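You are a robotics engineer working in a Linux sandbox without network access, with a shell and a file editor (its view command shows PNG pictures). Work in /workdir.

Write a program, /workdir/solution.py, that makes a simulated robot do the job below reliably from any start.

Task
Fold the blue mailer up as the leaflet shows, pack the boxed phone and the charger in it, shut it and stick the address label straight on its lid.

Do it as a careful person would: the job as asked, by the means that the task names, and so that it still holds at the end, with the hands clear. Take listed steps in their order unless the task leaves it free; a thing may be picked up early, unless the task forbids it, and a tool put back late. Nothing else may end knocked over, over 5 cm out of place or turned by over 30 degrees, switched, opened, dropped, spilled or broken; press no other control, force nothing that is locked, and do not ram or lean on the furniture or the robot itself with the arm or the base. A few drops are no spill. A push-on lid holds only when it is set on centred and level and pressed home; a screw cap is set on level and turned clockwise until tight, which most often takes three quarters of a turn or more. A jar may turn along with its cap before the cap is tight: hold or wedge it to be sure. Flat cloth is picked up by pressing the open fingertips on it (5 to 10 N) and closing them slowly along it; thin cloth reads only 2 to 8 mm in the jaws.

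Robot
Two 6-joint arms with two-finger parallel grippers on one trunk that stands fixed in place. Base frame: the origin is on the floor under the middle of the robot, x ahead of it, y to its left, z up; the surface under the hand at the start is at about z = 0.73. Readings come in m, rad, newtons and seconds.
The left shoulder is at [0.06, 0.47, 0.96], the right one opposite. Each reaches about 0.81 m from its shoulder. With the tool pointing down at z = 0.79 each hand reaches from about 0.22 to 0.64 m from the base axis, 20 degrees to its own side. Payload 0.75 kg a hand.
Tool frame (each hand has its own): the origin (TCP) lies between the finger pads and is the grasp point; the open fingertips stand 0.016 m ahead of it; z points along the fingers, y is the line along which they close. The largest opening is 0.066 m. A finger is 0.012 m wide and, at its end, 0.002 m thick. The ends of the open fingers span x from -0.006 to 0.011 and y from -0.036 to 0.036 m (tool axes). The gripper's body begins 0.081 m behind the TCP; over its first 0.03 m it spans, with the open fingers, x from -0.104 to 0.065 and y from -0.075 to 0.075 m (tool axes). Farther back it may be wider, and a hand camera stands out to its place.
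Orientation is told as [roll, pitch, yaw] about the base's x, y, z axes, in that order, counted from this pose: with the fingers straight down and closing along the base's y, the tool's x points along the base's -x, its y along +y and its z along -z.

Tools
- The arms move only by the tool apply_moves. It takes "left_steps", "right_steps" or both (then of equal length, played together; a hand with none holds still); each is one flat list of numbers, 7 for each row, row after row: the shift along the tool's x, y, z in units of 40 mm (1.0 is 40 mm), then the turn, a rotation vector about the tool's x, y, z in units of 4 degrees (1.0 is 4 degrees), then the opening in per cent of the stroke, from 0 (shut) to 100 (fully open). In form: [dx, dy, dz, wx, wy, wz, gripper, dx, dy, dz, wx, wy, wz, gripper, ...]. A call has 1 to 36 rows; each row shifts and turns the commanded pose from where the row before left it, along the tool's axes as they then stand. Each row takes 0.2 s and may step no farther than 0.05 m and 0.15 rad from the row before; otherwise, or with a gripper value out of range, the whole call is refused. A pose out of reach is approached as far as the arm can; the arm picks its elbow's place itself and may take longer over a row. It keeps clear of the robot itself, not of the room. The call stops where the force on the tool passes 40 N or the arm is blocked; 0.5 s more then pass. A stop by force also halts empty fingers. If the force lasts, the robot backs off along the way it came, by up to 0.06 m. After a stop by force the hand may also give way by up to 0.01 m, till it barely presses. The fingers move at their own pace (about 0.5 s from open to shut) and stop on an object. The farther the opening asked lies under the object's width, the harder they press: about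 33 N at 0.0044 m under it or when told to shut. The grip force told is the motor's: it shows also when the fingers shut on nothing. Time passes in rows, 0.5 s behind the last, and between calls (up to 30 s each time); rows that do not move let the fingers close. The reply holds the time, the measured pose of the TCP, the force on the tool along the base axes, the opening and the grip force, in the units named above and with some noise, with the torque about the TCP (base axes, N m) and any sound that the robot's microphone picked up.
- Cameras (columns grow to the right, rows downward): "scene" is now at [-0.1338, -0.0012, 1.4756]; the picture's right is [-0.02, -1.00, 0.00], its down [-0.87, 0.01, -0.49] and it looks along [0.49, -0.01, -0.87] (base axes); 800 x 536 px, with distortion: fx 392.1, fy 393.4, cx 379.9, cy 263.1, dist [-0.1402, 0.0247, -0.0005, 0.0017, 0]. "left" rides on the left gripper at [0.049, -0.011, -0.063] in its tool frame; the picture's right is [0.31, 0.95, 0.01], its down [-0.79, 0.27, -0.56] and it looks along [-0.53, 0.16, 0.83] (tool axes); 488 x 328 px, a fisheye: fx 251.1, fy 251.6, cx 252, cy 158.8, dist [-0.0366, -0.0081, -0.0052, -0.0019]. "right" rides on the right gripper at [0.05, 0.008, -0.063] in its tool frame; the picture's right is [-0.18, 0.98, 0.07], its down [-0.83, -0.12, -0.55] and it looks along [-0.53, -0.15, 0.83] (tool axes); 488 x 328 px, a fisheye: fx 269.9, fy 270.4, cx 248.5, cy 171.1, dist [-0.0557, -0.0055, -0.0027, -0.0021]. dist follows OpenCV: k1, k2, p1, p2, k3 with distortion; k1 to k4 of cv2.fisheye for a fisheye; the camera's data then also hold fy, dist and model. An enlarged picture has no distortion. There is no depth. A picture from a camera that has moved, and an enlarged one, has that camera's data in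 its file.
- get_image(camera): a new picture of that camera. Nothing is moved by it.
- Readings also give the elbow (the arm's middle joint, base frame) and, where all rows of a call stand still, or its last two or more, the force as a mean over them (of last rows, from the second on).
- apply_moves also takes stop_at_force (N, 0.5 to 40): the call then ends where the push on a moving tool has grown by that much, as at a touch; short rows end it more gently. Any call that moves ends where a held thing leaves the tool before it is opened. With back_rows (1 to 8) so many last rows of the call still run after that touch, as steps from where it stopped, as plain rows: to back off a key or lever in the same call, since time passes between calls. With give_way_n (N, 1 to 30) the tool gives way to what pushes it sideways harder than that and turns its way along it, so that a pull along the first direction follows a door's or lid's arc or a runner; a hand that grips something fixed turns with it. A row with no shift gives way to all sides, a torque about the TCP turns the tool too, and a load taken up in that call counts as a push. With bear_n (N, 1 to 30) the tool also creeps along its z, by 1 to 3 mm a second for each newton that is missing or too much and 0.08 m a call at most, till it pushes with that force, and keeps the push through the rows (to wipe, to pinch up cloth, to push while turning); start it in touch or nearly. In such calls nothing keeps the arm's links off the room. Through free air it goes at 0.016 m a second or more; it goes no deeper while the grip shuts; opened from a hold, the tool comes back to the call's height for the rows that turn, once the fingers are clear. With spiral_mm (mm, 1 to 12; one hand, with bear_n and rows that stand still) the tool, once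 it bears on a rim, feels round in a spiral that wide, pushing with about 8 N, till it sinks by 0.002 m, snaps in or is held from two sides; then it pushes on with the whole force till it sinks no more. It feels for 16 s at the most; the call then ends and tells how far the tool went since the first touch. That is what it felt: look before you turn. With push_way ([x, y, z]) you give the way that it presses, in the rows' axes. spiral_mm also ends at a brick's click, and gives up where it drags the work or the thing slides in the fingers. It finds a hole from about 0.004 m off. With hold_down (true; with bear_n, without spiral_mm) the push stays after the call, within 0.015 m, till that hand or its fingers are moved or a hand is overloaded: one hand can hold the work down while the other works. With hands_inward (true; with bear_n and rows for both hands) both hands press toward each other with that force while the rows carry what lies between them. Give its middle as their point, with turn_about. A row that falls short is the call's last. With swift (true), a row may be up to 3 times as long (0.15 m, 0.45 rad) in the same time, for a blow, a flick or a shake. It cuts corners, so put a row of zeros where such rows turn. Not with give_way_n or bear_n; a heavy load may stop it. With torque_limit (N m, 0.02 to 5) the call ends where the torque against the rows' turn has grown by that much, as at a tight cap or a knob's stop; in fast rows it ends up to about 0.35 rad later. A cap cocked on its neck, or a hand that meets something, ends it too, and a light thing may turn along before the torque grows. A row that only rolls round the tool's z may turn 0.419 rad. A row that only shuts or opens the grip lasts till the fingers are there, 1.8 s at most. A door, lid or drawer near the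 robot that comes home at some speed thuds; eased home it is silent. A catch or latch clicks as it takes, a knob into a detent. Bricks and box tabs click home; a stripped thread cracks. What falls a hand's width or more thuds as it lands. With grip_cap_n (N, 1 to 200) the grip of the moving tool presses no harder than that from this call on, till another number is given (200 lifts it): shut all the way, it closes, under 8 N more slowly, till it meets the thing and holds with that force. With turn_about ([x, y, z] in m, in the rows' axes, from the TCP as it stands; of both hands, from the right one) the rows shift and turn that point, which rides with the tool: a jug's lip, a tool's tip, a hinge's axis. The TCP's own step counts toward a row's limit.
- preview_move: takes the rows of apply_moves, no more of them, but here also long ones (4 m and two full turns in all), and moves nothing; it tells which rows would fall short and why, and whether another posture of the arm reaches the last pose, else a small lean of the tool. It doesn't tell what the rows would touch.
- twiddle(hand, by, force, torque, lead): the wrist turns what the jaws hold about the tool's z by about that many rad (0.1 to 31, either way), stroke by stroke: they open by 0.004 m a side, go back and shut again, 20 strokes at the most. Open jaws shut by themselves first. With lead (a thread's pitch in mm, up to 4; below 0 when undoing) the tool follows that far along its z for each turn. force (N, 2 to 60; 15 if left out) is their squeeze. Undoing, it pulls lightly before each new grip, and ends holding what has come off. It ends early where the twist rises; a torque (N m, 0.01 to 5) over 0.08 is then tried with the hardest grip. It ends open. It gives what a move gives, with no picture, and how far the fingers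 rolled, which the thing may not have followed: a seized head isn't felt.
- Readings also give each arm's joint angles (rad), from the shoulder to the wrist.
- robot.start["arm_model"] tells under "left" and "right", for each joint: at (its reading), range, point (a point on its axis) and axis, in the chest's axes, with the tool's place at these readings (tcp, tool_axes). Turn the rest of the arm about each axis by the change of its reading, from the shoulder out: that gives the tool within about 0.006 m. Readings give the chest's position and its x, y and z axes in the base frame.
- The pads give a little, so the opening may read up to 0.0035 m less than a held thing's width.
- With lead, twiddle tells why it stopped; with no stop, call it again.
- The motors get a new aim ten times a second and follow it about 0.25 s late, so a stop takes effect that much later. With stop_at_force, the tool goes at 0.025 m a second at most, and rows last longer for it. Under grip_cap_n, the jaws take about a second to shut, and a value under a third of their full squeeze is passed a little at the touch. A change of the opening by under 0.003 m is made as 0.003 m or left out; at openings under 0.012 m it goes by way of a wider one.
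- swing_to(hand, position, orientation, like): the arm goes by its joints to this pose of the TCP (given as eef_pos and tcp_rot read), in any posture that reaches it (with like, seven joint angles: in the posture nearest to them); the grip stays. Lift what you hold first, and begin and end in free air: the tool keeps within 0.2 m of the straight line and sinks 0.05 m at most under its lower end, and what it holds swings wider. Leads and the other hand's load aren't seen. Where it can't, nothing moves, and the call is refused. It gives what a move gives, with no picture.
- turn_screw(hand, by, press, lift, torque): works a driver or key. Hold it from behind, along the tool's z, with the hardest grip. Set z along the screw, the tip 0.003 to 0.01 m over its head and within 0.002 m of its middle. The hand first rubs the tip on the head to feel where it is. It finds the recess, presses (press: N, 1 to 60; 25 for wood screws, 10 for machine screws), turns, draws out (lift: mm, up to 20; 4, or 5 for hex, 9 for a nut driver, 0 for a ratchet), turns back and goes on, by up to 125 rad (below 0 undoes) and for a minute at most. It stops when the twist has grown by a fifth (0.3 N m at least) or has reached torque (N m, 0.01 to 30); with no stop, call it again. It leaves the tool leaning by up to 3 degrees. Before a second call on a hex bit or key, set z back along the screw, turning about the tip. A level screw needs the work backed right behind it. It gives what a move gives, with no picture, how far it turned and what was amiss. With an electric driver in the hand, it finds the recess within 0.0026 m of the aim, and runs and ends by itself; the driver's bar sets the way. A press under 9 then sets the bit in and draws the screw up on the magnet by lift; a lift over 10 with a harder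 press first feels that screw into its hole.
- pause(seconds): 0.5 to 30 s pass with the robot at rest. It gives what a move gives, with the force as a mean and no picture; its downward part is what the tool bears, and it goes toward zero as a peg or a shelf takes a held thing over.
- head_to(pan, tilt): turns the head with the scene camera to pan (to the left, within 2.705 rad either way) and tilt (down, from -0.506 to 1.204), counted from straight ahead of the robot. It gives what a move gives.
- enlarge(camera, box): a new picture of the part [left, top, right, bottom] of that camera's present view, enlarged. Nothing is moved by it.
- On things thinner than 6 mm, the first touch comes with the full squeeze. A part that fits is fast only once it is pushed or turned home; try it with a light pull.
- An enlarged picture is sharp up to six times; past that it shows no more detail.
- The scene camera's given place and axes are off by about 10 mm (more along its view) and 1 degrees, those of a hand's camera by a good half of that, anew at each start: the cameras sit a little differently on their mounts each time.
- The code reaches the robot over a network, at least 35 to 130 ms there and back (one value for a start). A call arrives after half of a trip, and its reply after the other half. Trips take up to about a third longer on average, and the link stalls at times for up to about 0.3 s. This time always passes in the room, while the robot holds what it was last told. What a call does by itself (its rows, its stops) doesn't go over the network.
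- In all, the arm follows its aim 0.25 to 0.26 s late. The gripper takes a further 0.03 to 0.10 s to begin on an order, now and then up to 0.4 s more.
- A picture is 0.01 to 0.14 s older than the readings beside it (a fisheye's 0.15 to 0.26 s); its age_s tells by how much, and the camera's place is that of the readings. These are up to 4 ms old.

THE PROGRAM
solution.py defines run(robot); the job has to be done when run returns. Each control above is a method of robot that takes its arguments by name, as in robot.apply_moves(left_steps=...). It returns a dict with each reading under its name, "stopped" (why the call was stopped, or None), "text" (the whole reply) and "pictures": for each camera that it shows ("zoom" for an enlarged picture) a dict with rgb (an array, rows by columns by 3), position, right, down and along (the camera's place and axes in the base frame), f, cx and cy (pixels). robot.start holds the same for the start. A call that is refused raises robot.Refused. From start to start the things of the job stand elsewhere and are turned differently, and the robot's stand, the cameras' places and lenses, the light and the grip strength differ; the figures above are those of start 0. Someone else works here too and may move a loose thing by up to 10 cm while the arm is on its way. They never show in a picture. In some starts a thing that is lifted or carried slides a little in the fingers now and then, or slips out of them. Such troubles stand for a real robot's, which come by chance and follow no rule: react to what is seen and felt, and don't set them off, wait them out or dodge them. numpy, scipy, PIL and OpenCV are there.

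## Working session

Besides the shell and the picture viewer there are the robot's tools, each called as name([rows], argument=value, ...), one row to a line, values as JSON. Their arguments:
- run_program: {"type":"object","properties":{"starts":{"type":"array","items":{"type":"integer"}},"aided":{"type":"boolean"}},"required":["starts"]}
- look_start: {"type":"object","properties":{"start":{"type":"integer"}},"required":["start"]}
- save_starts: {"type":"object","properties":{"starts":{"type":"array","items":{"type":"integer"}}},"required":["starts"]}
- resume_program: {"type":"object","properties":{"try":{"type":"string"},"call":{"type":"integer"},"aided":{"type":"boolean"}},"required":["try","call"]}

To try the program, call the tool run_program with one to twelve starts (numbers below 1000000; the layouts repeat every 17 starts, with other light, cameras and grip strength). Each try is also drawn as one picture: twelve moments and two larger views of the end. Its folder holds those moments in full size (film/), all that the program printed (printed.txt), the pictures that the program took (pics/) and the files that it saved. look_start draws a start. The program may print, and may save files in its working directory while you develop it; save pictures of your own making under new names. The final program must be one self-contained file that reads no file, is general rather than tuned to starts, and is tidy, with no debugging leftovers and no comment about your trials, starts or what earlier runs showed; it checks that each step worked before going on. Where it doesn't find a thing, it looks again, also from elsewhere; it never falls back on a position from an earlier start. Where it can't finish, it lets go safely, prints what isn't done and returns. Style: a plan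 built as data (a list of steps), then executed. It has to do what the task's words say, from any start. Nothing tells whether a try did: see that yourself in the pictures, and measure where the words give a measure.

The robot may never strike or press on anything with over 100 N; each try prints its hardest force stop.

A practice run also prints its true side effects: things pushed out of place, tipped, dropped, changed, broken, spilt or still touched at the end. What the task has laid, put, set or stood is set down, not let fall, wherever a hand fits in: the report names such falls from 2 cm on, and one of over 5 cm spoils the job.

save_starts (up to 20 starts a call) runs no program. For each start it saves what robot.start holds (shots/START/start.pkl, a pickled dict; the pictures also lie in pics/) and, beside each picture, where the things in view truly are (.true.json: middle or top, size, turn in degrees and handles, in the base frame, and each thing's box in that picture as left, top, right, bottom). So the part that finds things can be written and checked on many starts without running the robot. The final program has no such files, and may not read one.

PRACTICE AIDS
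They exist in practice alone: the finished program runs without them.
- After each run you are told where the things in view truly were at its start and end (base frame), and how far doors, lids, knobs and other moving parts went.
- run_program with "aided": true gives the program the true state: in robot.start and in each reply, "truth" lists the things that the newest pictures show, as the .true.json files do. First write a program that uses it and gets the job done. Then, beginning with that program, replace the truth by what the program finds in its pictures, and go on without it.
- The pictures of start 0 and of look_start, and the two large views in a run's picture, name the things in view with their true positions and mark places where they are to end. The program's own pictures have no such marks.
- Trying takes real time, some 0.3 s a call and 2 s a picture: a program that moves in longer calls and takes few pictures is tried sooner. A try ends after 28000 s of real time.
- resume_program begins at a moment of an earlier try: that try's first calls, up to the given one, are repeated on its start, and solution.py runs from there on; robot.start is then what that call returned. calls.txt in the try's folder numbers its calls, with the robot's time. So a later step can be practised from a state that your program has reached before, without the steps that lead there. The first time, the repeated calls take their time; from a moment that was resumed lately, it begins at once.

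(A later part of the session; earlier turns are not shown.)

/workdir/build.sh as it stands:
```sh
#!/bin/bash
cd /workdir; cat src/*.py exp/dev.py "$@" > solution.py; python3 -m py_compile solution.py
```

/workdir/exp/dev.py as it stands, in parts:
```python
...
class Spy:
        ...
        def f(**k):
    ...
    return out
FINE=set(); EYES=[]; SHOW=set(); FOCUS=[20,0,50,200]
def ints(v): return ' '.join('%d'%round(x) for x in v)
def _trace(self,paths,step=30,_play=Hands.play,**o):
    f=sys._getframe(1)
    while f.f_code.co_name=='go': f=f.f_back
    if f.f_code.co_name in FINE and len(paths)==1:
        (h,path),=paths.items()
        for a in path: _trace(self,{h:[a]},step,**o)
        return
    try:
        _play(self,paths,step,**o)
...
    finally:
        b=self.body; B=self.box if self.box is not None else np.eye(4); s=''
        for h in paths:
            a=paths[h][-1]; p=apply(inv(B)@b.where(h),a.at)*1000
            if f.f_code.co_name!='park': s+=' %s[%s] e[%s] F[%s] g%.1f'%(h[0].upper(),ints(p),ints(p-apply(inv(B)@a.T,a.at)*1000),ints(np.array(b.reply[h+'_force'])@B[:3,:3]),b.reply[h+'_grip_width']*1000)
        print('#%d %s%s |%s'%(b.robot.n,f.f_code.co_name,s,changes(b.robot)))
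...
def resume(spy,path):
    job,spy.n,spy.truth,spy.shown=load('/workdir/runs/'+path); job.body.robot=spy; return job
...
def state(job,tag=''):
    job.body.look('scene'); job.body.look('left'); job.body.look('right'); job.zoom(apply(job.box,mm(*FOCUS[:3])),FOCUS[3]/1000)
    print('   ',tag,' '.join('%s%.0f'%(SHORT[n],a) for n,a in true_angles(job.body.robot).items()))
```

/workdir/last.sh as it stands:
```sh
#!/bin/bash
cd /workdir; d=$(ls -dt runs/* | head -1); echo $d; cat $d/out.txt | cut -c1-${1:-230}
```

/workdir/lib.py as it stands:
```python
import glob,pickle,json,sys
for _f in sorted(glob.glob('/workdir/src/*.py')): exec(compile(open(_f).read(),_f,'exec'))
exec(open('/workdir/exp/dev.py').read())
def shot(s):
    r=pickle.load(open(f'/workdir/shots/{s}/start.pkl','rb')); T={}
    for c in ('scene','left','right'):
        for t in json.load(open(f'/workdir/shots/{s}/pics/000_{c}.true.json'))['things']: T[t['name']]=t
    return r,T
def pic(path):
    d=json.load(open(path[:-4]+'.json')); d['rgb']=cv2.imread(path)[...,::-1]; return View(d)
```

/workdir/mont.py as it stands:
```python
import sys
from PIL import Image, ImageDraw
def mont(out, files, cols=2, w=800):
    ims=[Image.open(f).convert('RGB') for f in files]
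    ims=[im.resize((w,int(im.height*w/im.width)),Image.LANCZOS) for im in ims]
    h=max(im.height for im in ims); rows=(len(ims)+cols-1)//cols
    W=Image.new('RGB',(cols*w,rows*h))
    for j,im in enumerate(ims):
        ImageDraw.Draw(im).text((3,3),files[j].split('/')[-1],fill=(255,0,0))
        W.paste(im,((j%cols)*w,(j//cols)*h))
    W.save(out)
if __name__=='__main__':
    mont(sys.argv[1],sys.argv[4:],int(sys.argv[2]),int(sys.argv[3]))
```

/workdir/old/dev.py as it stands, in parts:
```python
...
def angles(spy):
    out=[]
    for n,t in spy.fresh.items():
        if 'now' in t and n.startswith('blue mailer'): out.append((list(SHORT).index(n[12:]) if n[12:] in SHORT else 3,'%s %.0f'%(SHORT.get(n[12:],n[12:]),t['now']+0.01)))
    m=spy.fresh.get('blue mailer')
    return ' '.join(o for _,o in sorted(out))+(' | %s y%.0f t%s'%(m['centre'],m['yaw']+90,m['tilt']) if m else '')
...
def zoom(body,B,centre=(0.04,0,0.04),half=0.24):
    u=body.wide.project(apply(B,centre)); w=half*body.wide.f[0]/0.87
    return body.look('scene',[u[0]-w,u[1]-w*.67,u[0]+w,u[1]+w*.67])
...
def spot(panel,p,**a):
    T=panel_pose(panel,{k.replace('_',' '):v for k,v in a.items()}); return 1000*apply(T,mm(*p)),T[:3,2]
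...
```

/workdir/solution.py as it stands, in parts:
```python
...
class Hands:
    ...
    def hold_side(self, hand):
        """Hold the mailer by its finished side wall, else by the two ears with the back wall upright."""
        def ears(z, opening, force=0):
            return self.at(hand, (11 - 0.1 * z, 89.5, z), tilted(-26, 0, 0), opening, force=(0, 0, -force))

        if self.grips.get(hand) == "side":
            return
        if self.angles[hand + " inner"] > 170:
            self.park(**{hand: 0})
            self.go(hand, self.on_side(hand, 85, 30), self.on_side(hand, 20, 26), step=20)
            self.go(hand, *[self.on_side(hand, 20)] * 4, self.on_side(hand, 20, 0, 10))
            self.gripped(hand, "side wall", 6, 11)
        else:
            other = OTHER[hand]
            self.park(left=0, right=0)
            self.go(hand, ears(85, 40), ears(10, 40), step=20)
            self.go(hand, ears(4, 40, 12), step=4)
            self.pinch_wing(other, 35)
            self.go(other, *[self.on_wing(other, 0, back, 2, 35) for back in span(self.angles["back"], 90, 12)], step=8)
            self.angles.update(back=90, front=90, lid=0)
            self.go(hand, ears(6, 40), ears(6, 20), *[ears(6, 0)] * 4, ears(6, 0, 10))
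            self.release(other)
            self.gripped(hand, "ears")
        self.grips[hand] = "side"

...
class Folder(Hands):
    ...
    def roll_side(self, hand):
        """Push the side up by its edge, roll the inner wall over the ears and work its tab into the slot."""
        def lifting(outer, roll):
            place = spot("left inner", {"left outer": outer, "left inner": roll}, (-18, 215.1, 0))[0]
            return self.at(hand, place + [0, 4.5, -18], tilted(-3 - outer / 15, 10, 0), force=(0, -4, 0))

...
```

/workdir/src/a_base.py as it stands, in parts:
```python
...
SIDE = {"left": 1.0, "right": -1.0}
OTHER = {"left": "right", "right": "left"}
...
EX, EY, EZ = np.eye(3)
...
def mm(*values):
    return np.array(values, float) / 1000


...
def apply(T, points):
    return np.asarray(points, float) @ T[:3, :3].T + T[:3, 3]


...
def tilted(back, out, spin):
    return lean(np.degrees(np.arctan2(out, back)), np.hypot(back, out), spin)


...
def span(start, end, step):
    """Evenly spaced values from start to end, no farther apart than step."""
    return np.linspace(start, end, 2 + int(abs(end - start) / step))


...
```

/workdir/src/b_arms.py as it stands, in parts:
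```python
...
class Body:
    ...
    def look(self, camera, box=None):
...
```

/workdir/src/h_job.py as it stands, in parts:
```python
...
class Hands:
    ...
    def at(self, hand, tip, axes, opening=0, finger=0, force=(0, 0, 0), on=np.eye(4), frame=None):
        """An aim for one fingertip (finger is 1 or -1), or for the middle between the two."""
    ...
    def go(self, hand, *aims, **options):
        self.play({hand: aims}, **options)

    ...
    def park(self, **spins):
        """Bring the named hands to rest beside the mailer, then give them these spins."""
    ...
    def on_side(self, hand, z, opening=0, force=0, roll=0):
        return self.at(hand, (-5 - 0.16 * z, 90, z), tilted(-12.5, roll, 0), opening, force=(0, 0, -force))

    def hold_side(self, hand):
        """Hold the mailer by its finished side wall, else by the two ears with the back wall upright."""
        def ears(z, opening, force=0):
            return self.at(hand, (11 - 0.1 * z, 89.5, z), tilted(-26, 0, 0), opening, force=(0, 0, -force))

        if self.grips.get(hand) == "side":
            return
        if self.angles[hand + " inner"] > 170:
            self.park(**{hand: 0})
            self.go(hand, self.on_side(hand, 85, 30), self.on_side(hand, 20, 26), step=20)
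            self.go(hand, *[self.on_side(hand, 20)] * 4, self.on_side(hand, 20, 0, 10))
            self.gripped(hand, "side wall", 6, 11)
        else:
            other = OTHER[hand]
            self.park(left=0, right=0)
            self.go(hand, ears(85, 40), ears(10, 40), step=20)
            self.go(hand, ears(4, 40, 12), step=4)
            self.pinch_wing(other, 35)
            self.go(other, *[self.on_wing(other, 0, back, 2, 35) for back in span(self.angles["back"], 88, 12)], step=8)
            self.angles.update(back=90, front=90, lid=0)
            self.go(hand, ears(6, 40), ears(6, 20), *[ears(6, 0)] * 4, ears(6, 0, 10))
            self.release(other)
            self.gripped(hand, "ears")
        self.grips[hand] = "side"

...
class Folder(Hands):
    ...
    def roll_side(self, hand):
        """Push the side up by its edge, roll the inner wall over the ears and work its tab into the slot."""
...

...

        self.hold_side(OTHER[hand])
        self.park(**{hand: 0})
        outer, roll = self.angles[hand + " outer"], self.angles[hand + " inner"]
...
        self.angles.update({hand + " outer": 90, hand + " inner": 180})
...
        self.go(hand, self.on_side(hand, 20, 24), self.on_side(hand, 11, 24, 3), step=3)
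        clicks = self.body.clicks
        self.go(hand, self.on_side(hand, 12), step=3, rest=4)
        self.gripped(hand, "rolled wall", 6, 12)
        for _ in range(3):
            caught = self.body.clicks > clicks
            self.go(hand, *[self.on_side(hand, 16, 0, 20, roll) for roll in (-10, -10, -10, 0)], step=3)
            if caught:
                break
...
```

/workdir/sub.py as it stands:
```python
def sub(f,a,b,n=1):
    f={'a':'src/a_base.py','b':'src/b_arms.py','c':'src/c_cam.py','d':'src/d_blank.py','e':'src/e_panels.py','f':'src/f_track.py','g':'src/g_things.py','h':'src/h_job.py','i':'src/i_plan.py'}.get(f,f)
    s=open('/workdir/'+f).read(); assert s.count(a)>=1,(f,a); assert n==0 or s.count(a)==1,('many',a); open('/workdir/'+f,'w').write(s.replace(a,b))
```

resume_program(try="054_start8", call=196, aided=true)

```text
start 8: the program ran to its end; ended at 545 s after 31 calls; force stops 0; side effects: post box is still touched; post box right inner is still touched; post box left side is still touched; picture: runs/056_start8/film.png
truly, at the start (base frame, m): blue mailer middle [0.338, 0.002, 0.728], turned -83.0 degrees; boxed phone middle [0.522, 0.42, 0.735], turned -39.0 degrees; blue mailer inside top [0.342, 0.002, 0.73], turned -83.0 degrees; charger middle [0.52, 0.267, 0.736], turned -76.0 degrees; address label middle [0.505, -0.302, 0.802], turned -90.0 degrees; blue mailer left inner wall middle [0.315, 0.188, 0.728], turned to -0.0 degrees (shut 90.0, open 0.0); blue mailer left wall top middle [0.319, 0.156, 0.728], turned to -0.0 degrees (shut 90.0, open 0.0); blue mailer left outer wall middle [0.323, 0.124, 0.728], turned to -0.0 degrees (shut 90.0, open 0.0); blue mailer left back ear middle [0.403, 0.123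, 0.728], turned to 0.0 degrees (shut 90.0, open 0.0); blue mailer left lid wing middle [0.484, 0.124, 0.728], turned to 0.0 degrees (shut 90.0, open 0.0); blue mailer left front ear middle [0.245, 0.103, 0.728], turned to -0.0 degrees (shut 90.0, open 0.0); blue mailer back wall middle [0.418, 0.012, 0.728], turned to -0.0 degrees (shut 90.0, open 0.0); blue mailer right front ear middle [0.273, -0.12, 0.728], turned to -0.0 degrees (shut 90.0, open 0.0); blue mailer front wall middle [0.258, -0.008, 0.728], turned to 0.0 degrees (shut 90.0, open 0.0); blue mailer right outer wall middle [0.353, -0.12, 0.728], turned to -0.0 degrees (shut 90.0, open 0.0); blue mailer lid middle [0.497, 0.021, 0.728], turned to -0.0 degrees (shut 90.0, open 0.0)
truly, at the end (base frame, m): blue mailer middle [0.375, 0.059, 0.728], turned -92.0 degrees; boxed phone middle [0.522, 0.42, 0.735], turned -39.0 degrees; blue mailer inside top [0.379, 0.059, 0.73], turned -92.0 degrees; charger middle [0.52, 0.267, 0.736], turned -76.0 degrees; address label middle [0.505, -0.302, 0.802], turned -90.0 degrees; blue mailer right inner wall middle [0.371, -0.032, 0.817], turned to 30.9 degrees (shut 90.0, open 0.0); blue mailer left front ear middle [0.347, 0.151, 0.759], turned to 86.9 degrees (shut 90.0, open 0.0); blue mailer left back ear middle [0.412, 0.149, 0.759], turned to 87.0 degrees (shut 90.0, open 0.0); blue mailer left outer wall middle [0.38, 0.182, 0.728], turned to -0.0 degrees (shut 90.0, open 0.0); blue mailer right wall top middle [0.371, -0.048, 0.789], turned to 15.7 degrees (shut 90.0, open 0.0); blue mailer left wall top middle [0.382, 0.215, 0.728], turned to 0.3 degrees (shut 90.0, open 0.0); blue mailer right front ear middle [0.339, -0.029, 0.759], turned to 90.9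 degrees (shut 90.0, open 0.0); blue mailer right lid wing middle [0.432, -0.047, 0.837], turned to 11.4 degrees (shut 90.0, open 0.0); blue mailer right outer wall middle [0.371, -0.041, 0.757], turned to 76.6 degrees (shut 90.0, open 0.0); blue mailer left inner wall middle [0.383, 0.247, 0.729], turned to -0.0 degrees (shut 90.0, open 0.0); blue mailer right back ear middle [0.404, -0.03, 0.759], turned to 95.5 degrees (shut 90.0, open 0.0)
truly, parts that move: blue mailer left inner wall turns from 90 (shut) to 0 (open) degrees: -0 at the start, -0 to -0 on the way, -0 at the end; blue mailer left wall top turns from 90 (shut) to 0 (open) degrees: -0 at the start, -0 to 0.3 on the way, 0.3 at the end; blue mailer left outer wall turns from 90 (shut) to 0 (open) degrees: -0 at the start, -0 to 0.1 on the way, -0 at the end; blue mailer left back ear turns from 90 (shut) to 0 (open) degrees: 0 at the start, 0 to 87 on the way, 87 at the end; blue mailer left lid wing turns from 90 (shut) to 0 (open) degrees: 0 at the start, 0 to 21.8 on the way, 21.8 at the end; blue mailer left front ear turns from 90 (shut) to 0 (open) degrees: -0 at the start, -0 to 86.9 on the way, 86.9 at the end; blue mailer back wall turns from 90 (shut) to 0 (open) degrees: -0 at the start, -0 to 92.5 on the way, 92.5 at the end; blue mailer right front ear turns from 90 (shut) to 0 (open) degrees: -0 at the start, -0 to 90.9 on the way, 90.9 at the end
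```

```bash
cd /workdir; ./last.sh 150; python3 mont.py pics/m.png 3 500 $(ls runs/056_start8/pics/*zoom.png)
```

```text
runs/056_start8
    start F84 B92 L1 lfe87 lbe86 lo0 lt0 li-0 lw22 ri-0 rw11
#201 main R[-15 -223 14] e[3 0 1] F[0 -1 1] g0.0 |
#202 main R[-15 -221 6] e[3 -4 -2] F[-3 -12 3] g0.0 | B93
#203 main R[-16 -156 81] e[2 3 5] F[-2 -5 0] g0.0 | ro31 rt18 ri35 box(375 58 728 y-2 t0)
    32 F84 B93 L1 lfe87 lbe87 lo-0 lt0 li-0 lw22 rfe91 ro31 rt18 ri35 rw11
#208 main R[-17 -135 90] e[1 4 3] F[-2 -5 1] g0.0 | ro40 rt20 ri39
    44 F84 B93 L1 lfe87 lbe87 lo0 lt0 li-0 lw22 rfe91 ro40 rt20 ri39 rw11
#213 main L[10 92 4] e[-2 3 0] F[-4 2 15] g8.3 | B82
    relaxed F84 B82 L1 lfe87 lbe87 lo0 lt0 li-0 rfe91 rbe96 ro40 rt20 ri38 rw11
#218 main R[-17 -121 94] e[1 3 2] F[-3 -6 1] g0.0 | ro48
    52 F84 B82 L1 lfe87 lbe87 lo-0 lt0 li-0 rfe91 rbe96 ro48 rt20 ri38 rw11
#223 main R[-18 -84 98] e[0 3 3] F[-3 -6 1] g0.0 | ro76 rt16 ri31
    72 F84 B82 L1 lfe87 lbe87 lo-0 lt0 li-0 rfe91 rbe96 ro77 rt16 ri31 rw11
```

View /workdir/pics/m.png

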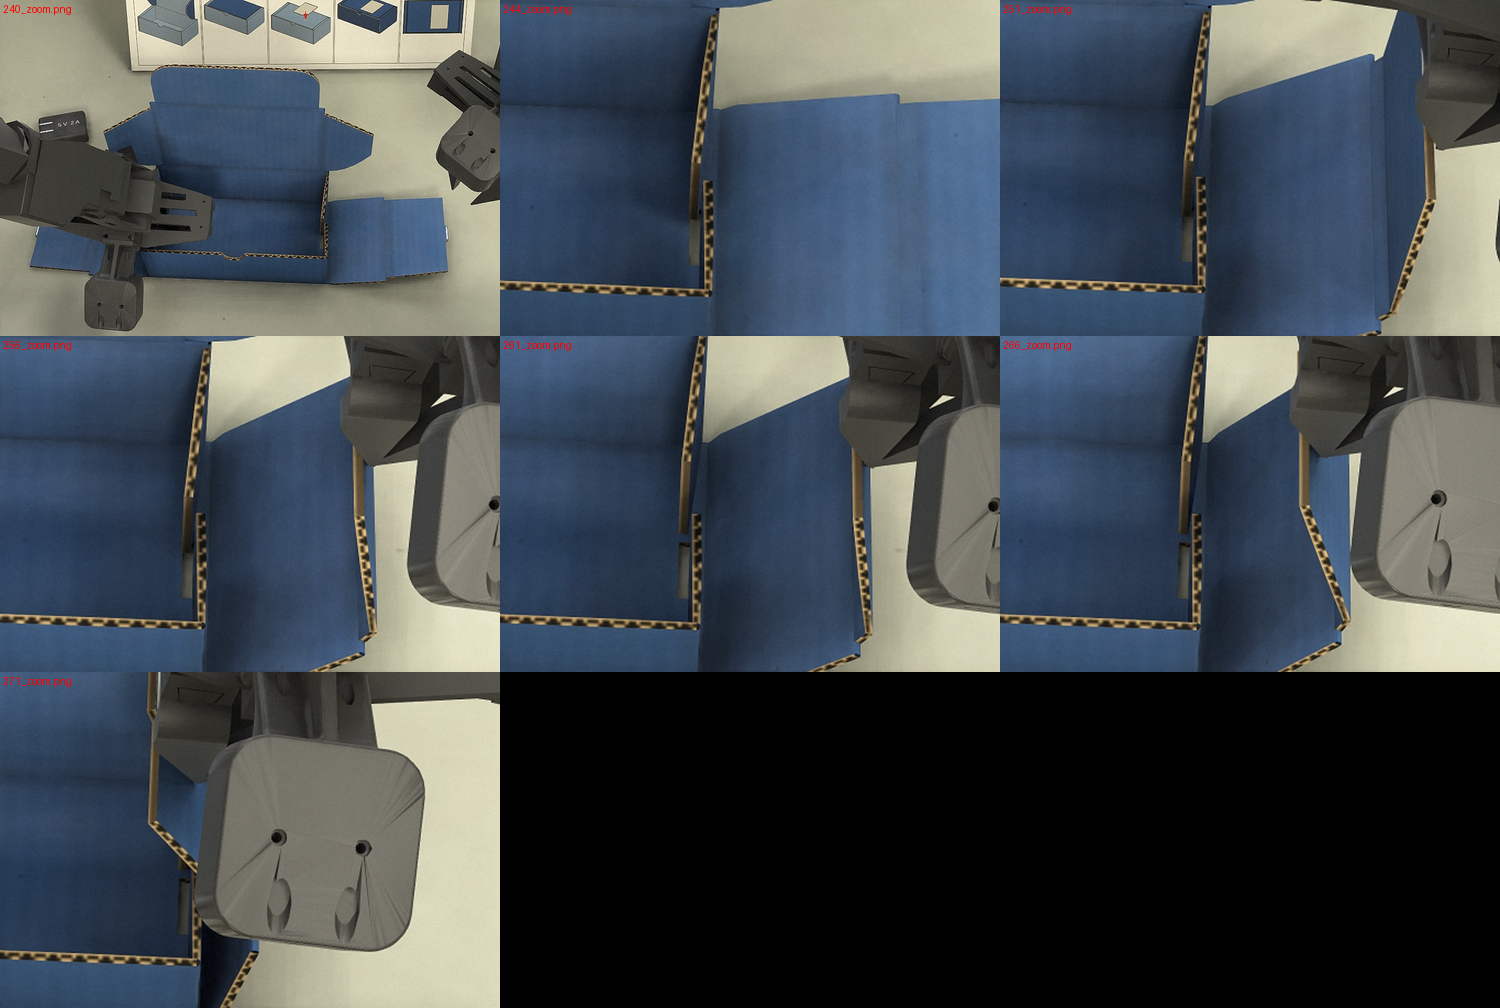

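```bash
cd /workdir; python3 - <<'E'
from sub import sub
s=open('src/h_job.py').read()
a=s.index('        def lifting(outer, roll):'); b=s.index('        self.go(hand, self.on_side(hand, 20, 24), self.on_side(hand, 11, 24, 3), step=3)')
s=s[:a]+'''        def lifting(outer, bent, force=2, off=0, up=0):
            place = spot("left inner", {"left outer": outer, "left inner": roll + bent}, (-20, 215.1, 0))[0]
            return self.at(hand, place + [0, 2 + depth / 7 + off, up - depth], tilted(-3 - outer / 15, 10, 0),
                           np.interp(outer, [35, 65], [0, 34]) * (force > 0), 1, (0, -force, 0))

        def rolling(angle):
            place, normal = spot("left inner", {"left outer": 90, "left inner": angle},
                                 (angle / 15 - 20, np.interp(angle, [30, 50, 100, 150], [188, 183, 183, 199]), 0))
            back, out = (np.interp(angle, [30, 65, 90, 130], keys) for keys in ([-8, -8, -9, -12], [10, 15, 15, 0]))
            reach = (np.interp(angle, [30, 75, 95], [112, 103, 96]) - place[1]) / np.cos(np.radians(out))
            return self.at(hand, place + np.interp(angle, [20, 90], [2, 0]) * EY, tilted(back, out, 0), reach, 1,
                           4 * normal - [0, 2, 2 * (angle > 100)])

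        self.hold_side(OTHER[hand])
        self.park(**{hand: 0})
        outer, roll = self.angles[hand + " outer"], self.angles[hand + " inner"]
        depth = np.clip(spot(hand + " inner", self.angles, (0, 215.1 * SIDE[hand], 0))[0][2] - 3, 0, 28)
        self.go(hand, lifting(outer, 0, 0, 16, 55), lifting(outer, 0, 0, 10, 5))
        self.go(hand, lifting(outer, 0, 0, 7), lifting(outer, 0), step=4)
        self.angles.update({hand + " outer": 90, hand + " inner": 180})
        self.go(hand, *[lifting(angle, min(20, angle - outer)) for angle in np.arange(outer + 10, 82 - roll, 10)],
                *map(rolling, span(roll + 32, 175, 13)), step=6)
'''+s[b:]
open('src/h_job.py','w').write(s)
sub('h','span(self.angles["back"], 90, 12)','span(self.angles["back"], 88, 12)')
sub('exp/dev.py',"if f.f_code.co_name=='_trace' or f.f_code.co_name in SHOW: self.zoom(apply(self.box,mm(*FOCUS[:3])),FOCUS[3]/1000)","if f.f_code.co_name=='_trace' or f.f_code.co_name in SHOW: self.zoom(apply(self.box,mm(*FOCUS[:3])),FOCUS[3]/1000); [self.body.look(h) for h in EYES]")
sub('exp/dev.py','FINE=set();','FINE=set(); EYES=[];')
E
python3 -c "
exec(open('/workdir/lib.py').read()); print(tilted(-3,10,0))"
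cat > exp/r.py <<'E'
def main(robot):
    job=resume(robot,'054_start8/ck_10.pkl'); FINE.add('roll_side'); EYES.append('left'); FOCUS[:]=[0,-80,60,150]; job.roll_side('right'); state(job)
E
./build.sh exp/truth.py exp/r.py
```

```text
[[ 1.  -0.   0.1]
 [ 0.  -1.  -0.2]
 [ 0.1  0.2 -1. ]]
```

resume_program(try="054_start8", call=196, aided=true)

```text
start 8: the program ran to its end; ended at 587 s after 118 calls; force stops 0; side effects: post box left front ear is still touched; post box left back ear is still touched; picture: runs/057_start8/film.png
truly, at the start (base frame, m): blue mailer middle [0.338, 0.002, 0.728], turned -83.0 degrees; boxed phone middle [0.522, 0.42, 0.735], turned -39.0 degrees; blue mailer inside top [0.342, 0.002, 0.73], turned -83.0 degrees; charger middle [0.52, 0.267, 0.736], turned -76.0 degrees; address label middle [0.505, -0.302, 0.802], turned -90.0 degrees; blue mailer left inner wall middle [0.315, 0.188, 0.728], turned to -0.0 degrees (shut 90.0, open 0.0); blue mailer left wall top middle [0.319, 0.156, 0.728], turned to -0.0 degrees (shut 90.0, open 0.0); blue mailer left outer wall middle [0.323, 0.124, 0.728], turned to -0.0 degrees (shut 90.0, open 0.0); blue mailer left back ear middle [0.403, 0.123, 0.728], turned to 0.0 degrees (shut 90.0, open 0.0); blue mailer left lid wing middle [0.484, 0.124, 0.728], turned to 0.0 degrees (shut 90.0, open 0.0); blue mailer left front ear middle [0.245, 0.103, 0.728], turned to -0.0 degrees (shut 90.0, open 0.0); blue mailer back wall middle [0.418, 0.012, 0.728], turned to -0.0 degrees (shut 90.0, open 0.0); blue mailer right front ear middle [0.273, -0.12, 0.728], turned to -0.0 degrees (shut 90.0, open 0.0); blue mailer front wall middle [0.258, -0.008, 0.728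], turned to 0.0 degrees (shut 90.0, open 0.0); blue mailer right outer wall middle [0.353, -0.12, 0.728], turned to -0.0 degrees (shut 90.0, open 0.0); blue mailer lid middle [0.497, 0.021, 0.728], turned to -0.0 degrees (shut 90.0, open 0.0)
truly, at the end (base frame, m): blue mailer middle [0.376, 0.057, 0.728], turned -92.0 degrees; boxed phone middle [0.522, 0.42, 0.735], turned -39.0 degrees; blue mailer inside top [0.38, 0.057, 0.73], turned -92.0 degrees; charger middle [0.52, 0.267, 0.736], turned -76.0 degrees; blue mailer left back ear middle [0.407, 0.147, 0.756], turned to 86.6 degrees (shut 90.0, open 0.0); blue mailer left outer wall middle [0.38, 0.18, 0.729], turned to 0.9 degrees (shut 90.0, open 0.0); blue mailer left front ear middle [0.347, 0.15, 0.759], turned to 84.8 degrees (shut 90.0, open 0.0); blue mailer right wall top middle [0.373, -0.033, 0.788], turned to 74.8 degrees (shut 90.0, open 0.0); blue mailer right lid wing middle [0.402, -0.022, 0.837], turned to 99.9 degrees (shut 90.0, open 0.0); blue mailer left wall top middle [0.381, 0.213, 0.729], turned to 0.3 degrees (shut 90.0, open 0.0); blue mailer right front ear middle [0.341, -0.032, 0.759], turned to 89.7 degrees (shut 90.0, open 0.0); blue mailer right inner wall middle [0.373, -0.029, 0.76], turned to 104.3 degrees (shut 90.0, open 0.0); blue mailer right outer wall middle [0.373, -0.036, 0.758], turned to 90.0 degrees (shut 90.0, open 0.0); blue mailer right back ear middle [0.402, -0.034, 0.756], turned to 89.7 degrees (shut 90.0, open 0.0); blue mailer left inner wall middle [0.382, 0.245, 0.73], turned to -0.0 degrees (shut 90.0, open 0.0); blue mailer left lid wing middle [0.421, 0.158, 0.837], turned to 21.8 degrees (shut 90.0, open 0.0)
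truly, parts that move: blue mailer left inner wall turns from 90 (shut) to 0 (open) degrees: -0 at the start, -0 to -0 on the way, -0 at the end; blue mailer left wall top turns from 90 (shut) to 0 (open) degrees: -0 at the start, -0 to 0.3 on the way, 0.3 at the end; blue mailer left outer wall turns from 90 (shut) to 0 (open) degrees: -0 at the start, -0 to 1.4 on the way, 0.9 at the end; blue mailer left back ear turns from 90 (shut) to 0 (open) degrees: 0 at the start, 0 to 87.9 on the way, 86.6 at the end; blue mailer left lid wing turns from 90 (shut) to 0 (open) degrees: 0 at the start, 0 to 21.8 on the way, 21.8 at the end; blue mailer left front ear turns from 90 (shut) to 0 (open) degrees: -0 at the start, -0 to 86.9 on the way, 84.8 at the end; blue mailer back wall turns from 90 (shut) to 0 (open) degrees: -0 at the start, -0 to 92.5 on the way, 92.5 at the end; blue mailer right front ear turns from 90 (shut) to 0 (open) degrees: -0 at the start, -0 to 92.4 on the way, 89.7 at the end
```

```bash
cd /workdir; ./last.sh 130
```

```text
runs/057_start8
#197 park |
#200 _trace R[-17 -233 58] e[3 1 0] F[1 1 2] g0.0 |
#203 _trace R[-18 -227 8] e[2 1 0] F[-2 -3 1] g0.0 |
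#206 _trace R[-19 -225 2] e[1 0 -1] F[-2 -1 3] g0.0 |
#209 _trace R[-19 -220 2] e[1 -2 -1] F[-2 -9 2] g0.0 |
#212 _trace R[-19 -209 32] e[1 -2 -1] F[-1 -6 -1] g0.0 | B93 ro20 rt6 ri5
#215 _trace R[-18 -189 59] e[2 0 0] F[-1 -2 -3] g0.0 | ro29 rt14 ri12
#218 _trace R[-19 -174 73] e[1 -1 0] F[1 -2 -3] g7.6 | ro36 rt17 ri14
#221 _trace R[-19 -155 86] e[1 1 1] F[1 -2 -3] g19.1 | ro48
#224 _trace R[-18 -139 93] e[2 -2 0] F[-4 -11 3] g29.5 | ro55
#227 _trace R[-13 -126 99] e[7 -9 1] F[-3 -14 5] g32.4 | L-15 ro57 rt19 ri16 rw38 box(378 60 730 y-2 t1)
#230 _trace R[-15 -79 95] e[3 0 3] F[-3 -13 7] g34.2 | L-7 ro91 rt12 ri4 rw145 box(378 60 728 y-2 t0)
#233 _trace R[-16 -69 90] e[1 5 5] F[0 0 6] g37.1 | rt23 ri15 rw170
#236 _trace R[-15 -64 85] e[1 6 6] F[-2 0 8] g37.4 | rt31 ri18 rw172
#239 _trace R[-15 -61 80] e[0 5 7] F[-3 -1 9] g40.7 | L-10 rt41
#242 _trace R[-15 -59 76] e[0 5 8] F[-5 -9 15] g37.4 | L-13 rt49
#245 _trace R[-15 -58 67] e[-1 5 6] F[-6 -5 10] g33.8 | L-5 ro89 rt67
#248 _trace R[-14 -60 49] e[-2 1 -4] F[-4 -2 4] g37.1 | L-1 ro87 rt81 ri39 rw101
#251 _trace R[-12 -61 41] e[-1 -1 -3] F[-4 -4 4] g36.7 | rfe89 ri54
#254 _trace R[-11 -62 32] e[0 -1 -3] F[-3 -3 4] g34.2 | rbe94 rt80 ri67
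#257 _trace R[-9 -64 26] e[1 1 -1] F[0 3 4] g31.3 | rbe90 ri76
#260 _trace R[-8 -72 21] e[1 1 -2] F[2 6 1] g23.4 | ro89 ri89
#263 _trace R[-7 -78 21] e[1 4 0] F[1 8 0] g15.1 | rt75 ri97 box(378 58 728 y-1 t0)
#266 _trace R[-5 -87 21] e[3 3 1] F[3 4 -2] g24.5 | lfe86 ri93
#269 _trace R[-5 -88 11] e[1 2 0] F[-2 -1 3] g24.5 | ri97
#272 _trace R[-5 -89 11] e[2 1 -1] F[2 4 -4] g8.3 | lfe84 rt68 ri112
#275 _trace R[-9 -91 9] e[-1 -1 -7] F[-5 -9 16] g11.5 | ro91 rt70 ri110
#278 _trace R[-9 -91 9] e[-1 -1 -7] F[-4 -8 16] g11.5 |
#281 _trace R[-9 -91 9] e[-1 -1 -7] F[-3 -7 16] g11.5 |
#284 _trace R[-9 -89 9] e[-1 1 -7] F[2 8 12] g8.3 |
#287 _trace R[-9 -91 8] e[-2 -1 -8] F[-5 -10 16] g11.5 | rt73 ri107
#290 _trace R[-9 -91 8] e[-2 -1 -8] F[-4 -8 16] g11.9 |
#293 _trace R[-9 -91 8] e[-2 -1 -8] F[-4 -8 17] g11.9 |
#296 _trace R[-9 -89 7] e[-1 1 -9] F[5 12 9] g7.9 |
#299 _trace R[-10 -91 6] e[-3 -1 -10] F[-4 -8 14] g11.5 | rt76 ri105 box(376 57 728 y-2 t0)
#302 _trace R[-10 -91 6] e[-3 -1 -10] F[-3 -8 13] g11.5 |
#305 _trace R[-10 -91 6] e[-3 -1 -10] F[-4 -7 12] g11.5 |
#308 _trace R[-10 -89 5] e[-3 1 -11] F[3 9 12] g7.9 |
#309 release R[-5 -88 16] e[4 2 1] F[1 5 -3] g24.1 |
#310 release R[-20 -89 84] e[5 1 0] F[3 5 -3] g24.1 |
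     F84 B91 L-1 lfe85 lbe87 lo1 lt0 li-0 lw22 rfe90 rbe90 ro90 rt75 ri104 rw100
```

```bash
cd /workdir; for n in 25 26 27; do echo == $n; cut -c1-200 exp/e$n.py | head -14; done; grep -h "roll\|hard\|click\|seated\|open" runs/04[2-6]_start8/out.txt | cut -c1-215 | tail -32
```

```text
== 25
def main(robot):
    job=resume(robot,'039_start8/ck_left.pkl'); body=job.body; o,h=HANDS; N=('Row','Rwt','Riw','BW','FW'); job.touch=['outer','ear','inner','top']
    lock(job,o); wall_grip(job,o,30,0,80); wall_grip(job,o,24,0,20); wall_grip(job,o,0,0,20,rest=3); wall_grip(job,o,0,10,20)
    shift(job,o,flat_pose(0.36,0.035,job.box[2,3],0.0)); see(job)
    job.hold(h,-20,145,tilted(-4,14,0),14)
    tip_box(job,o,32); job.let_go(h,(0,20,70)); note(job,h,'creased',*N); true_box(job); save(job,'creased')
    side(job,h); job.touch+=['ear']
    wall_grip(job,h,24,0,20,step=3); wall_grip(job,h,24,3,11,step=3); note(job,h,'low',*N)
    wall_grip(job,h,0,0,12,step=3,rest=4); note(job,h,'hard',*N)
    lock(job,h)
    job.go(h,job.at(h,(-20,170,150),lean(80,15,0),40)); body.swing(h,body.arms[h].goal.T); see(job)
    report(body,job.box,'side'); save(job,'sides')
    N=('LID','TF','BW'); job.touch=['flap']
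    job.go(h,job.at(h,(-10,200,170),lean(80,15,120),40),job.at(h,(30,170,190),lean(70,45,260),40),flap_at(job,h,0,0,40,50),flap_at(job,h,0,0,40),step=20)
== 26
def main(robot):
    job=resume(robot,'039_start8/ck_left.pkl'); body=job.body; h,o=HANDS; job.side=h; job.touch=['outer','ear','inner','top']
    fine(job,h,'start')
    wall_grip(job,h,0,24,20,rest=2); fine(job,h,'push')
    for r in (-7,8,16,0):
        job.go(h,job.at(h,(-8,90,20),tilted(-13,r,0),0,0,(0,0,-20)),step=3,rest=2); fine(job,h,('roll',r))
    for cap in (10,6,3,1):
        wall_grip(job,h,0,2,20,rest=5,grip_cap_n=cap); fine(job,h,cap)
    wall_grip(job,h,24,0,20,rest=3,grip_cap_n=200); fine(job,h,'open'); wall_grip(job,h,24,0,80)
    R=tilted(-12,0,0)
    job.go(h,job.at(h,(-8,86,80),R),job.at(h,(-8,86,68),R))
    for F in ((0,0,-15),(0,0,-30),(0,-8,-30),(0,6,-30)):
        job.go(h,job.at(h,(-8,86,62),R,force=F),step=3,rest=5); fine(job,h,F)
    job.go(h,job.at(h,(-8,86,63),R),job.at(h,(-8,86,80),R)); fine(job,h,'free')
== 27
def main(robot):
    job=resume(robot,'046_start8/ck_packed.pkl'); body=job.body; L,R=HANDS; N=('LID','TF','BW'); job.touch=['flap']; F=(0,0,-6)
    job.go(R,flap_at(job,R,-30,0,30),grip={R:.03},step=3); job.go(R,flap_at(job,R,-30),rest=3)
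    job.angles['lid']=0; job.go(R,flap_at(job,R,-15),flap_at(job,R,0,F=F),step=12); note(job,R,0,*N)
    for aa in ((20,40,60),(80,100,120),(135,),(147,)):
        job.angles['flap']=aa[-1]; job.go(R,*[flap_at(job,R,0,a,F=F) for a in aa],step=12); note(job,R,aa[-1],*N)
    zoom(body,job.box)
    job.go(L,job.at(L,(20,220,150),lean(70,30,150),0),job.at(L,(60,200,140),lean(75,72,180),0)); body.call('pause',seconds=8)
    job.angles['flap']=75; job.go(R,*[flap_at(job,R,0,a,F=F) for a in (125,100,75)],step=12); note(job,R,75,*N); true_box(job); save(job,'flap')
    wing(job,L); job.touch=['flap']
    job.go(L,flap_at(job,L,0,75,16,60),flap_at(job,L,0,75,16),step=15); job.go(L,flap_at(job,L,0,75),rest=2); note(job,L,'pinch',*N); zoom(body,job.box)
    job.go(R,flap_at(job,R,0,75),flap_at(job,R,0,75,16),rest=1); job.go(R,flap_at(job,R,0,75,16,60),job.at(R,(40,190,160),lean(75,72,180),0)); job.go(L,flap_at(job,L,0,75,F=F))
    wing(job,R); see(job); job.touch=['flap']; save(job,'wings')
    for l in (20,40,55):
#253 hard [ -5 -86  18] e[1.7 3.5 6.2] F[ 0  1 -2] q5 0.8 g8.3 90/69/111/88/85 [0.363, 0.04, 0.729] y2 t1
#254 open [ -4 -84  19] e[2.5 5.9 6.7] F[ 2  5 -1] q5 0.8 g24.5 89/71/96/88/85 [0.363, 0.04, 0.729] y2 t0
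#288 ('roll', -8) [51.7, 47.9, None, 88.5] [-12.7  97.3   0.5] [-2.  4. 12.] 0.0 18.9 4 []
#289 ('roll', -16) [51.2, 48.0, None, 88.5] [-12.4  97.6   0.8] [-4.  3.  9.] 0.0 19.0 3 []
#290 ('roll', 8) [52.2, 48.0, None, 88.5] [-12.6  97.5   0.5] [ 0. -2. 12.] 0.0 19.5 4 []
#291 ('roll', 0) [52.4, 48.0, None, 88.5] [-12.3  97.6   0.4] [-2.  5. 11.] 0.0 19.1 4 []
#296 hard [52.6, 48.0, None, 88.5] [-8.8 92.2  8.2] [-1.  3. -6.] 0.0 19.2 4 []
#227 ('roll', -7) [90.4, 78.5, 101.9, 89.9] [-6.8 90.6 21.3] [ 0.  4. 18.] 0.009 33.0 0 []
#228 ('roll', 8) [89.7, 78.4, 102.0, 89.5] [-6.7 92.7 20.8] [-0. -0. 22.] 0.0083 32.7 7 []
#229 ('roll', 16) [89.7, 78.7, 101.6, 89.5] [-6.5 95.3 20.6] [-1.  2. 21.] 0.0083 32.9 15 []
   TEXT 230 heard: click
#230 ('roll', 0) [89.7, 80.1, 100.3, 89.5] [-6.5 90.4 20.7] [ 0. -0. 16.] 0.0083 32.5 1 [('heard', 'click')]
#235 open [89.6, 79.7, 99.5, 89.5] [-6.1 91.3 22. ] [-1.  0. -3.] 0.0241 0.0 0 []
   TEXT 226 heard: click
#226 ('roll', -9) [90.4, 79.5, 100.9, 89.9] [-6.  90.3 21.1] [ 0.  6. 21.] 0.0094 33.0 0 [('heard', 'click')]
#227 ('roll', 0) [89.7, 79.6, 100.8, 89.5] [-6.1 89.8 20.3] [ 3. -4. 20.] 0.0083 32.7 0 []
#228 ('roll', -10) [90.4, 83.0, 97.5, 89.9] [-6.  90.7 19.9] [-3.  9. 21.] 0.0101 32.6 0 []
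#229 ('roll', 0) [89.6, 83.1, 97.3, 89.4] [-6.1 90.1 19. ] [ 4. -7. 17.] 0.0083 33.1 1 []
#231 open [89.6, 82.2, 97.0, 89.4] [-6.2 90.4 20. ] [-1.  1. -2.] 0.0245 0.1 0 []
#235 seated [89.5, 93.5, 85.8, 89.4] [-9.1 85.9 82.2] [-0.  1. -3.] 0.0 23.7 0 []
#267 hard [ -6 -88  19] e[0.8 2.  7. ] F[ 0 -1  0] q5 0.8 g8.3 90/70/111/90/89 [0.363, 0.039, 0.728] y1 t0
   TEXT 268 heard: click
#268 ('roll', -9) [90.4, 80.8, 99.6, 89.9] [ -5.9 -88.7  18.2] [-1. -8. 22.] 0.0097 32.6 0 [('heard', 'click')]
#269 ('roll', 0) [89.7, 80.9, 99.5, 89.5] [ -5.5 -88.   17.5] [ 4.  4. 20.] 0.0083 33.0 0 []
#270 ('roll', -10) [90.4, 90.6, 89.9, 89.9] [ -6.  -89.2  16.4] [-3. -8. 21.] 0.0108 32.6 0 []
#271 ('roll', 0) [89.6, 90.6, 89.9, 89.4] [ -5.8 -88.2  15.8] [ 3.  5. 18.] 0.0083 33.1 0 []
#273 open [89.5, 89.7, 89.6, 89.4] [ -7.2 -88.1  16.6] [ 2.  1. -3.] 0.0245 0.1 0 []
#277 seated [89.5, 94.1, 85.2, 89.4] [-10.8 -85.3  77.3] [-1. -1. -3.] 0.0 24.3 0 []
#304 open [1 3 9] e[2.3 3.1 0.6] F[ 3 -3  2] q5 1.0 g59.8  [0.363, 0.039, 0.728] y2 t0
#318 open [ 1  2 23] e[ 1.5  1.7 -1.9] F[ 1 -2  2] q5 1.1 g43.6  [0.364, 0.039, 0.729] y2 t1
```

```bash
cd /workdir && ls && wc -l src/*.py exp/*.py && cat build.sh last.sh log.sh show.sh sub.py
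```

```text
__pycache__
build.sh
dry.py
exp
fit1.py
fit2.py
fit3.py
fit4.py
fit5.py
fit6.py
fit7.py
fit8.py
geo0.py
geo1.py
last.sh
lib.py
log.sh
mkout.py
mont.py
old
opt.py
pics
runs
shots
show.sh
solution.py
src
start0
sub.py
t1.py
top.py
   190 src/a_base.py
   197 src/b_arms.py
    63 src/c_cam.py
   139 src/d_blank.py
    73 src/e_panels.py
    25 src/g_things.py
   594 src/h_job.py
   252 src/i_plan.py
     3 exp/all.py
    44 exp/blank.py
    16 exp/cal.py
   103 exp/dev.py
    31 exp/e1.py
    21 exp/e10.py
    23 exp/e11.py
    21 exp/e12.py
    20 exp/e13.py
    19 exp/e14.py
    13 exp/e15.py
    17 exp/e16.py
    34 exp/e17.py
    33 exp/e18.py
    32 exp/e19.py
    29 exp/e2.py
    11 exp/e20.py
     8 exp/e21.py
    12 exp/e22.py
    10 exp/e23.py
    20 exp/e24.py
    21 exp/e25.py
    18 exp/e26.py
    16 exp/e27.py
    24 exp/e28.py
    15 exp/e29.py
    31 exp/e3.py
    16 exp/e30.py
    19 exp/e31.py
    20 exp/e32.py
    30 exp/e4.py
    32 exp/e5.py
    18 exp/e6.py
    35 exp/e7.py
    23 exp/e8.py
    27 exp/e9.py
    25 exp/geo.py
     2 exp/r.py
    28 exp/raw.py
   110 exp/s1.py
    32 exp/truth.py
  2595 total
#!/bin/bash
cd /workdir; cat src/*.py exp/dev.py "$@" > solution.py; python3 -m py_compile solution.py
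#!/bin/bash
cd /workdir; d=$(ls -dt runs/* | head -1); echo $d; cat $d/out.txt | cut -c1-${1:-230}
#!/bin/bash
# log.sh RUN from to : trace lines between calls
cd /workdir; awk -v a=$2 -v b=$3 '/^#/{n=substr($1,2)+0} n>=a&&n<=b' runs/$1*/out.txt | grep -v "^#[0-9]* park |$" | cut -c1-${4:-170}
#!/bin/bash
cd /workdir; ./last.sh $3; d=$(ls -dt runs/* | head -1); python3 mont.py pics/m.png ${2:-3} $((1500/${2:-3})) $(ls $d/pics/*.png | tail -${1:-3})
def sub(f,a,b,n=1):
    f={'a':'src/a_base.py','b':'src/b_arms.py','c':'src/c_cam.py','d':'src/d_blank.py','e':'src/e_panels.py','f':'src/f_track.py','g':'src/g_things.py','h':'src/h_job.py','i':'src/i_plan.py'}.get(f,f)
    s=open('/workdir/'+f).read(); assert s.count(a)>=1,(f,a); assert n==0 or s.count(a)==1,('many',a); open('/workdir/'+f,'w').write(s.replace(a,b))
```

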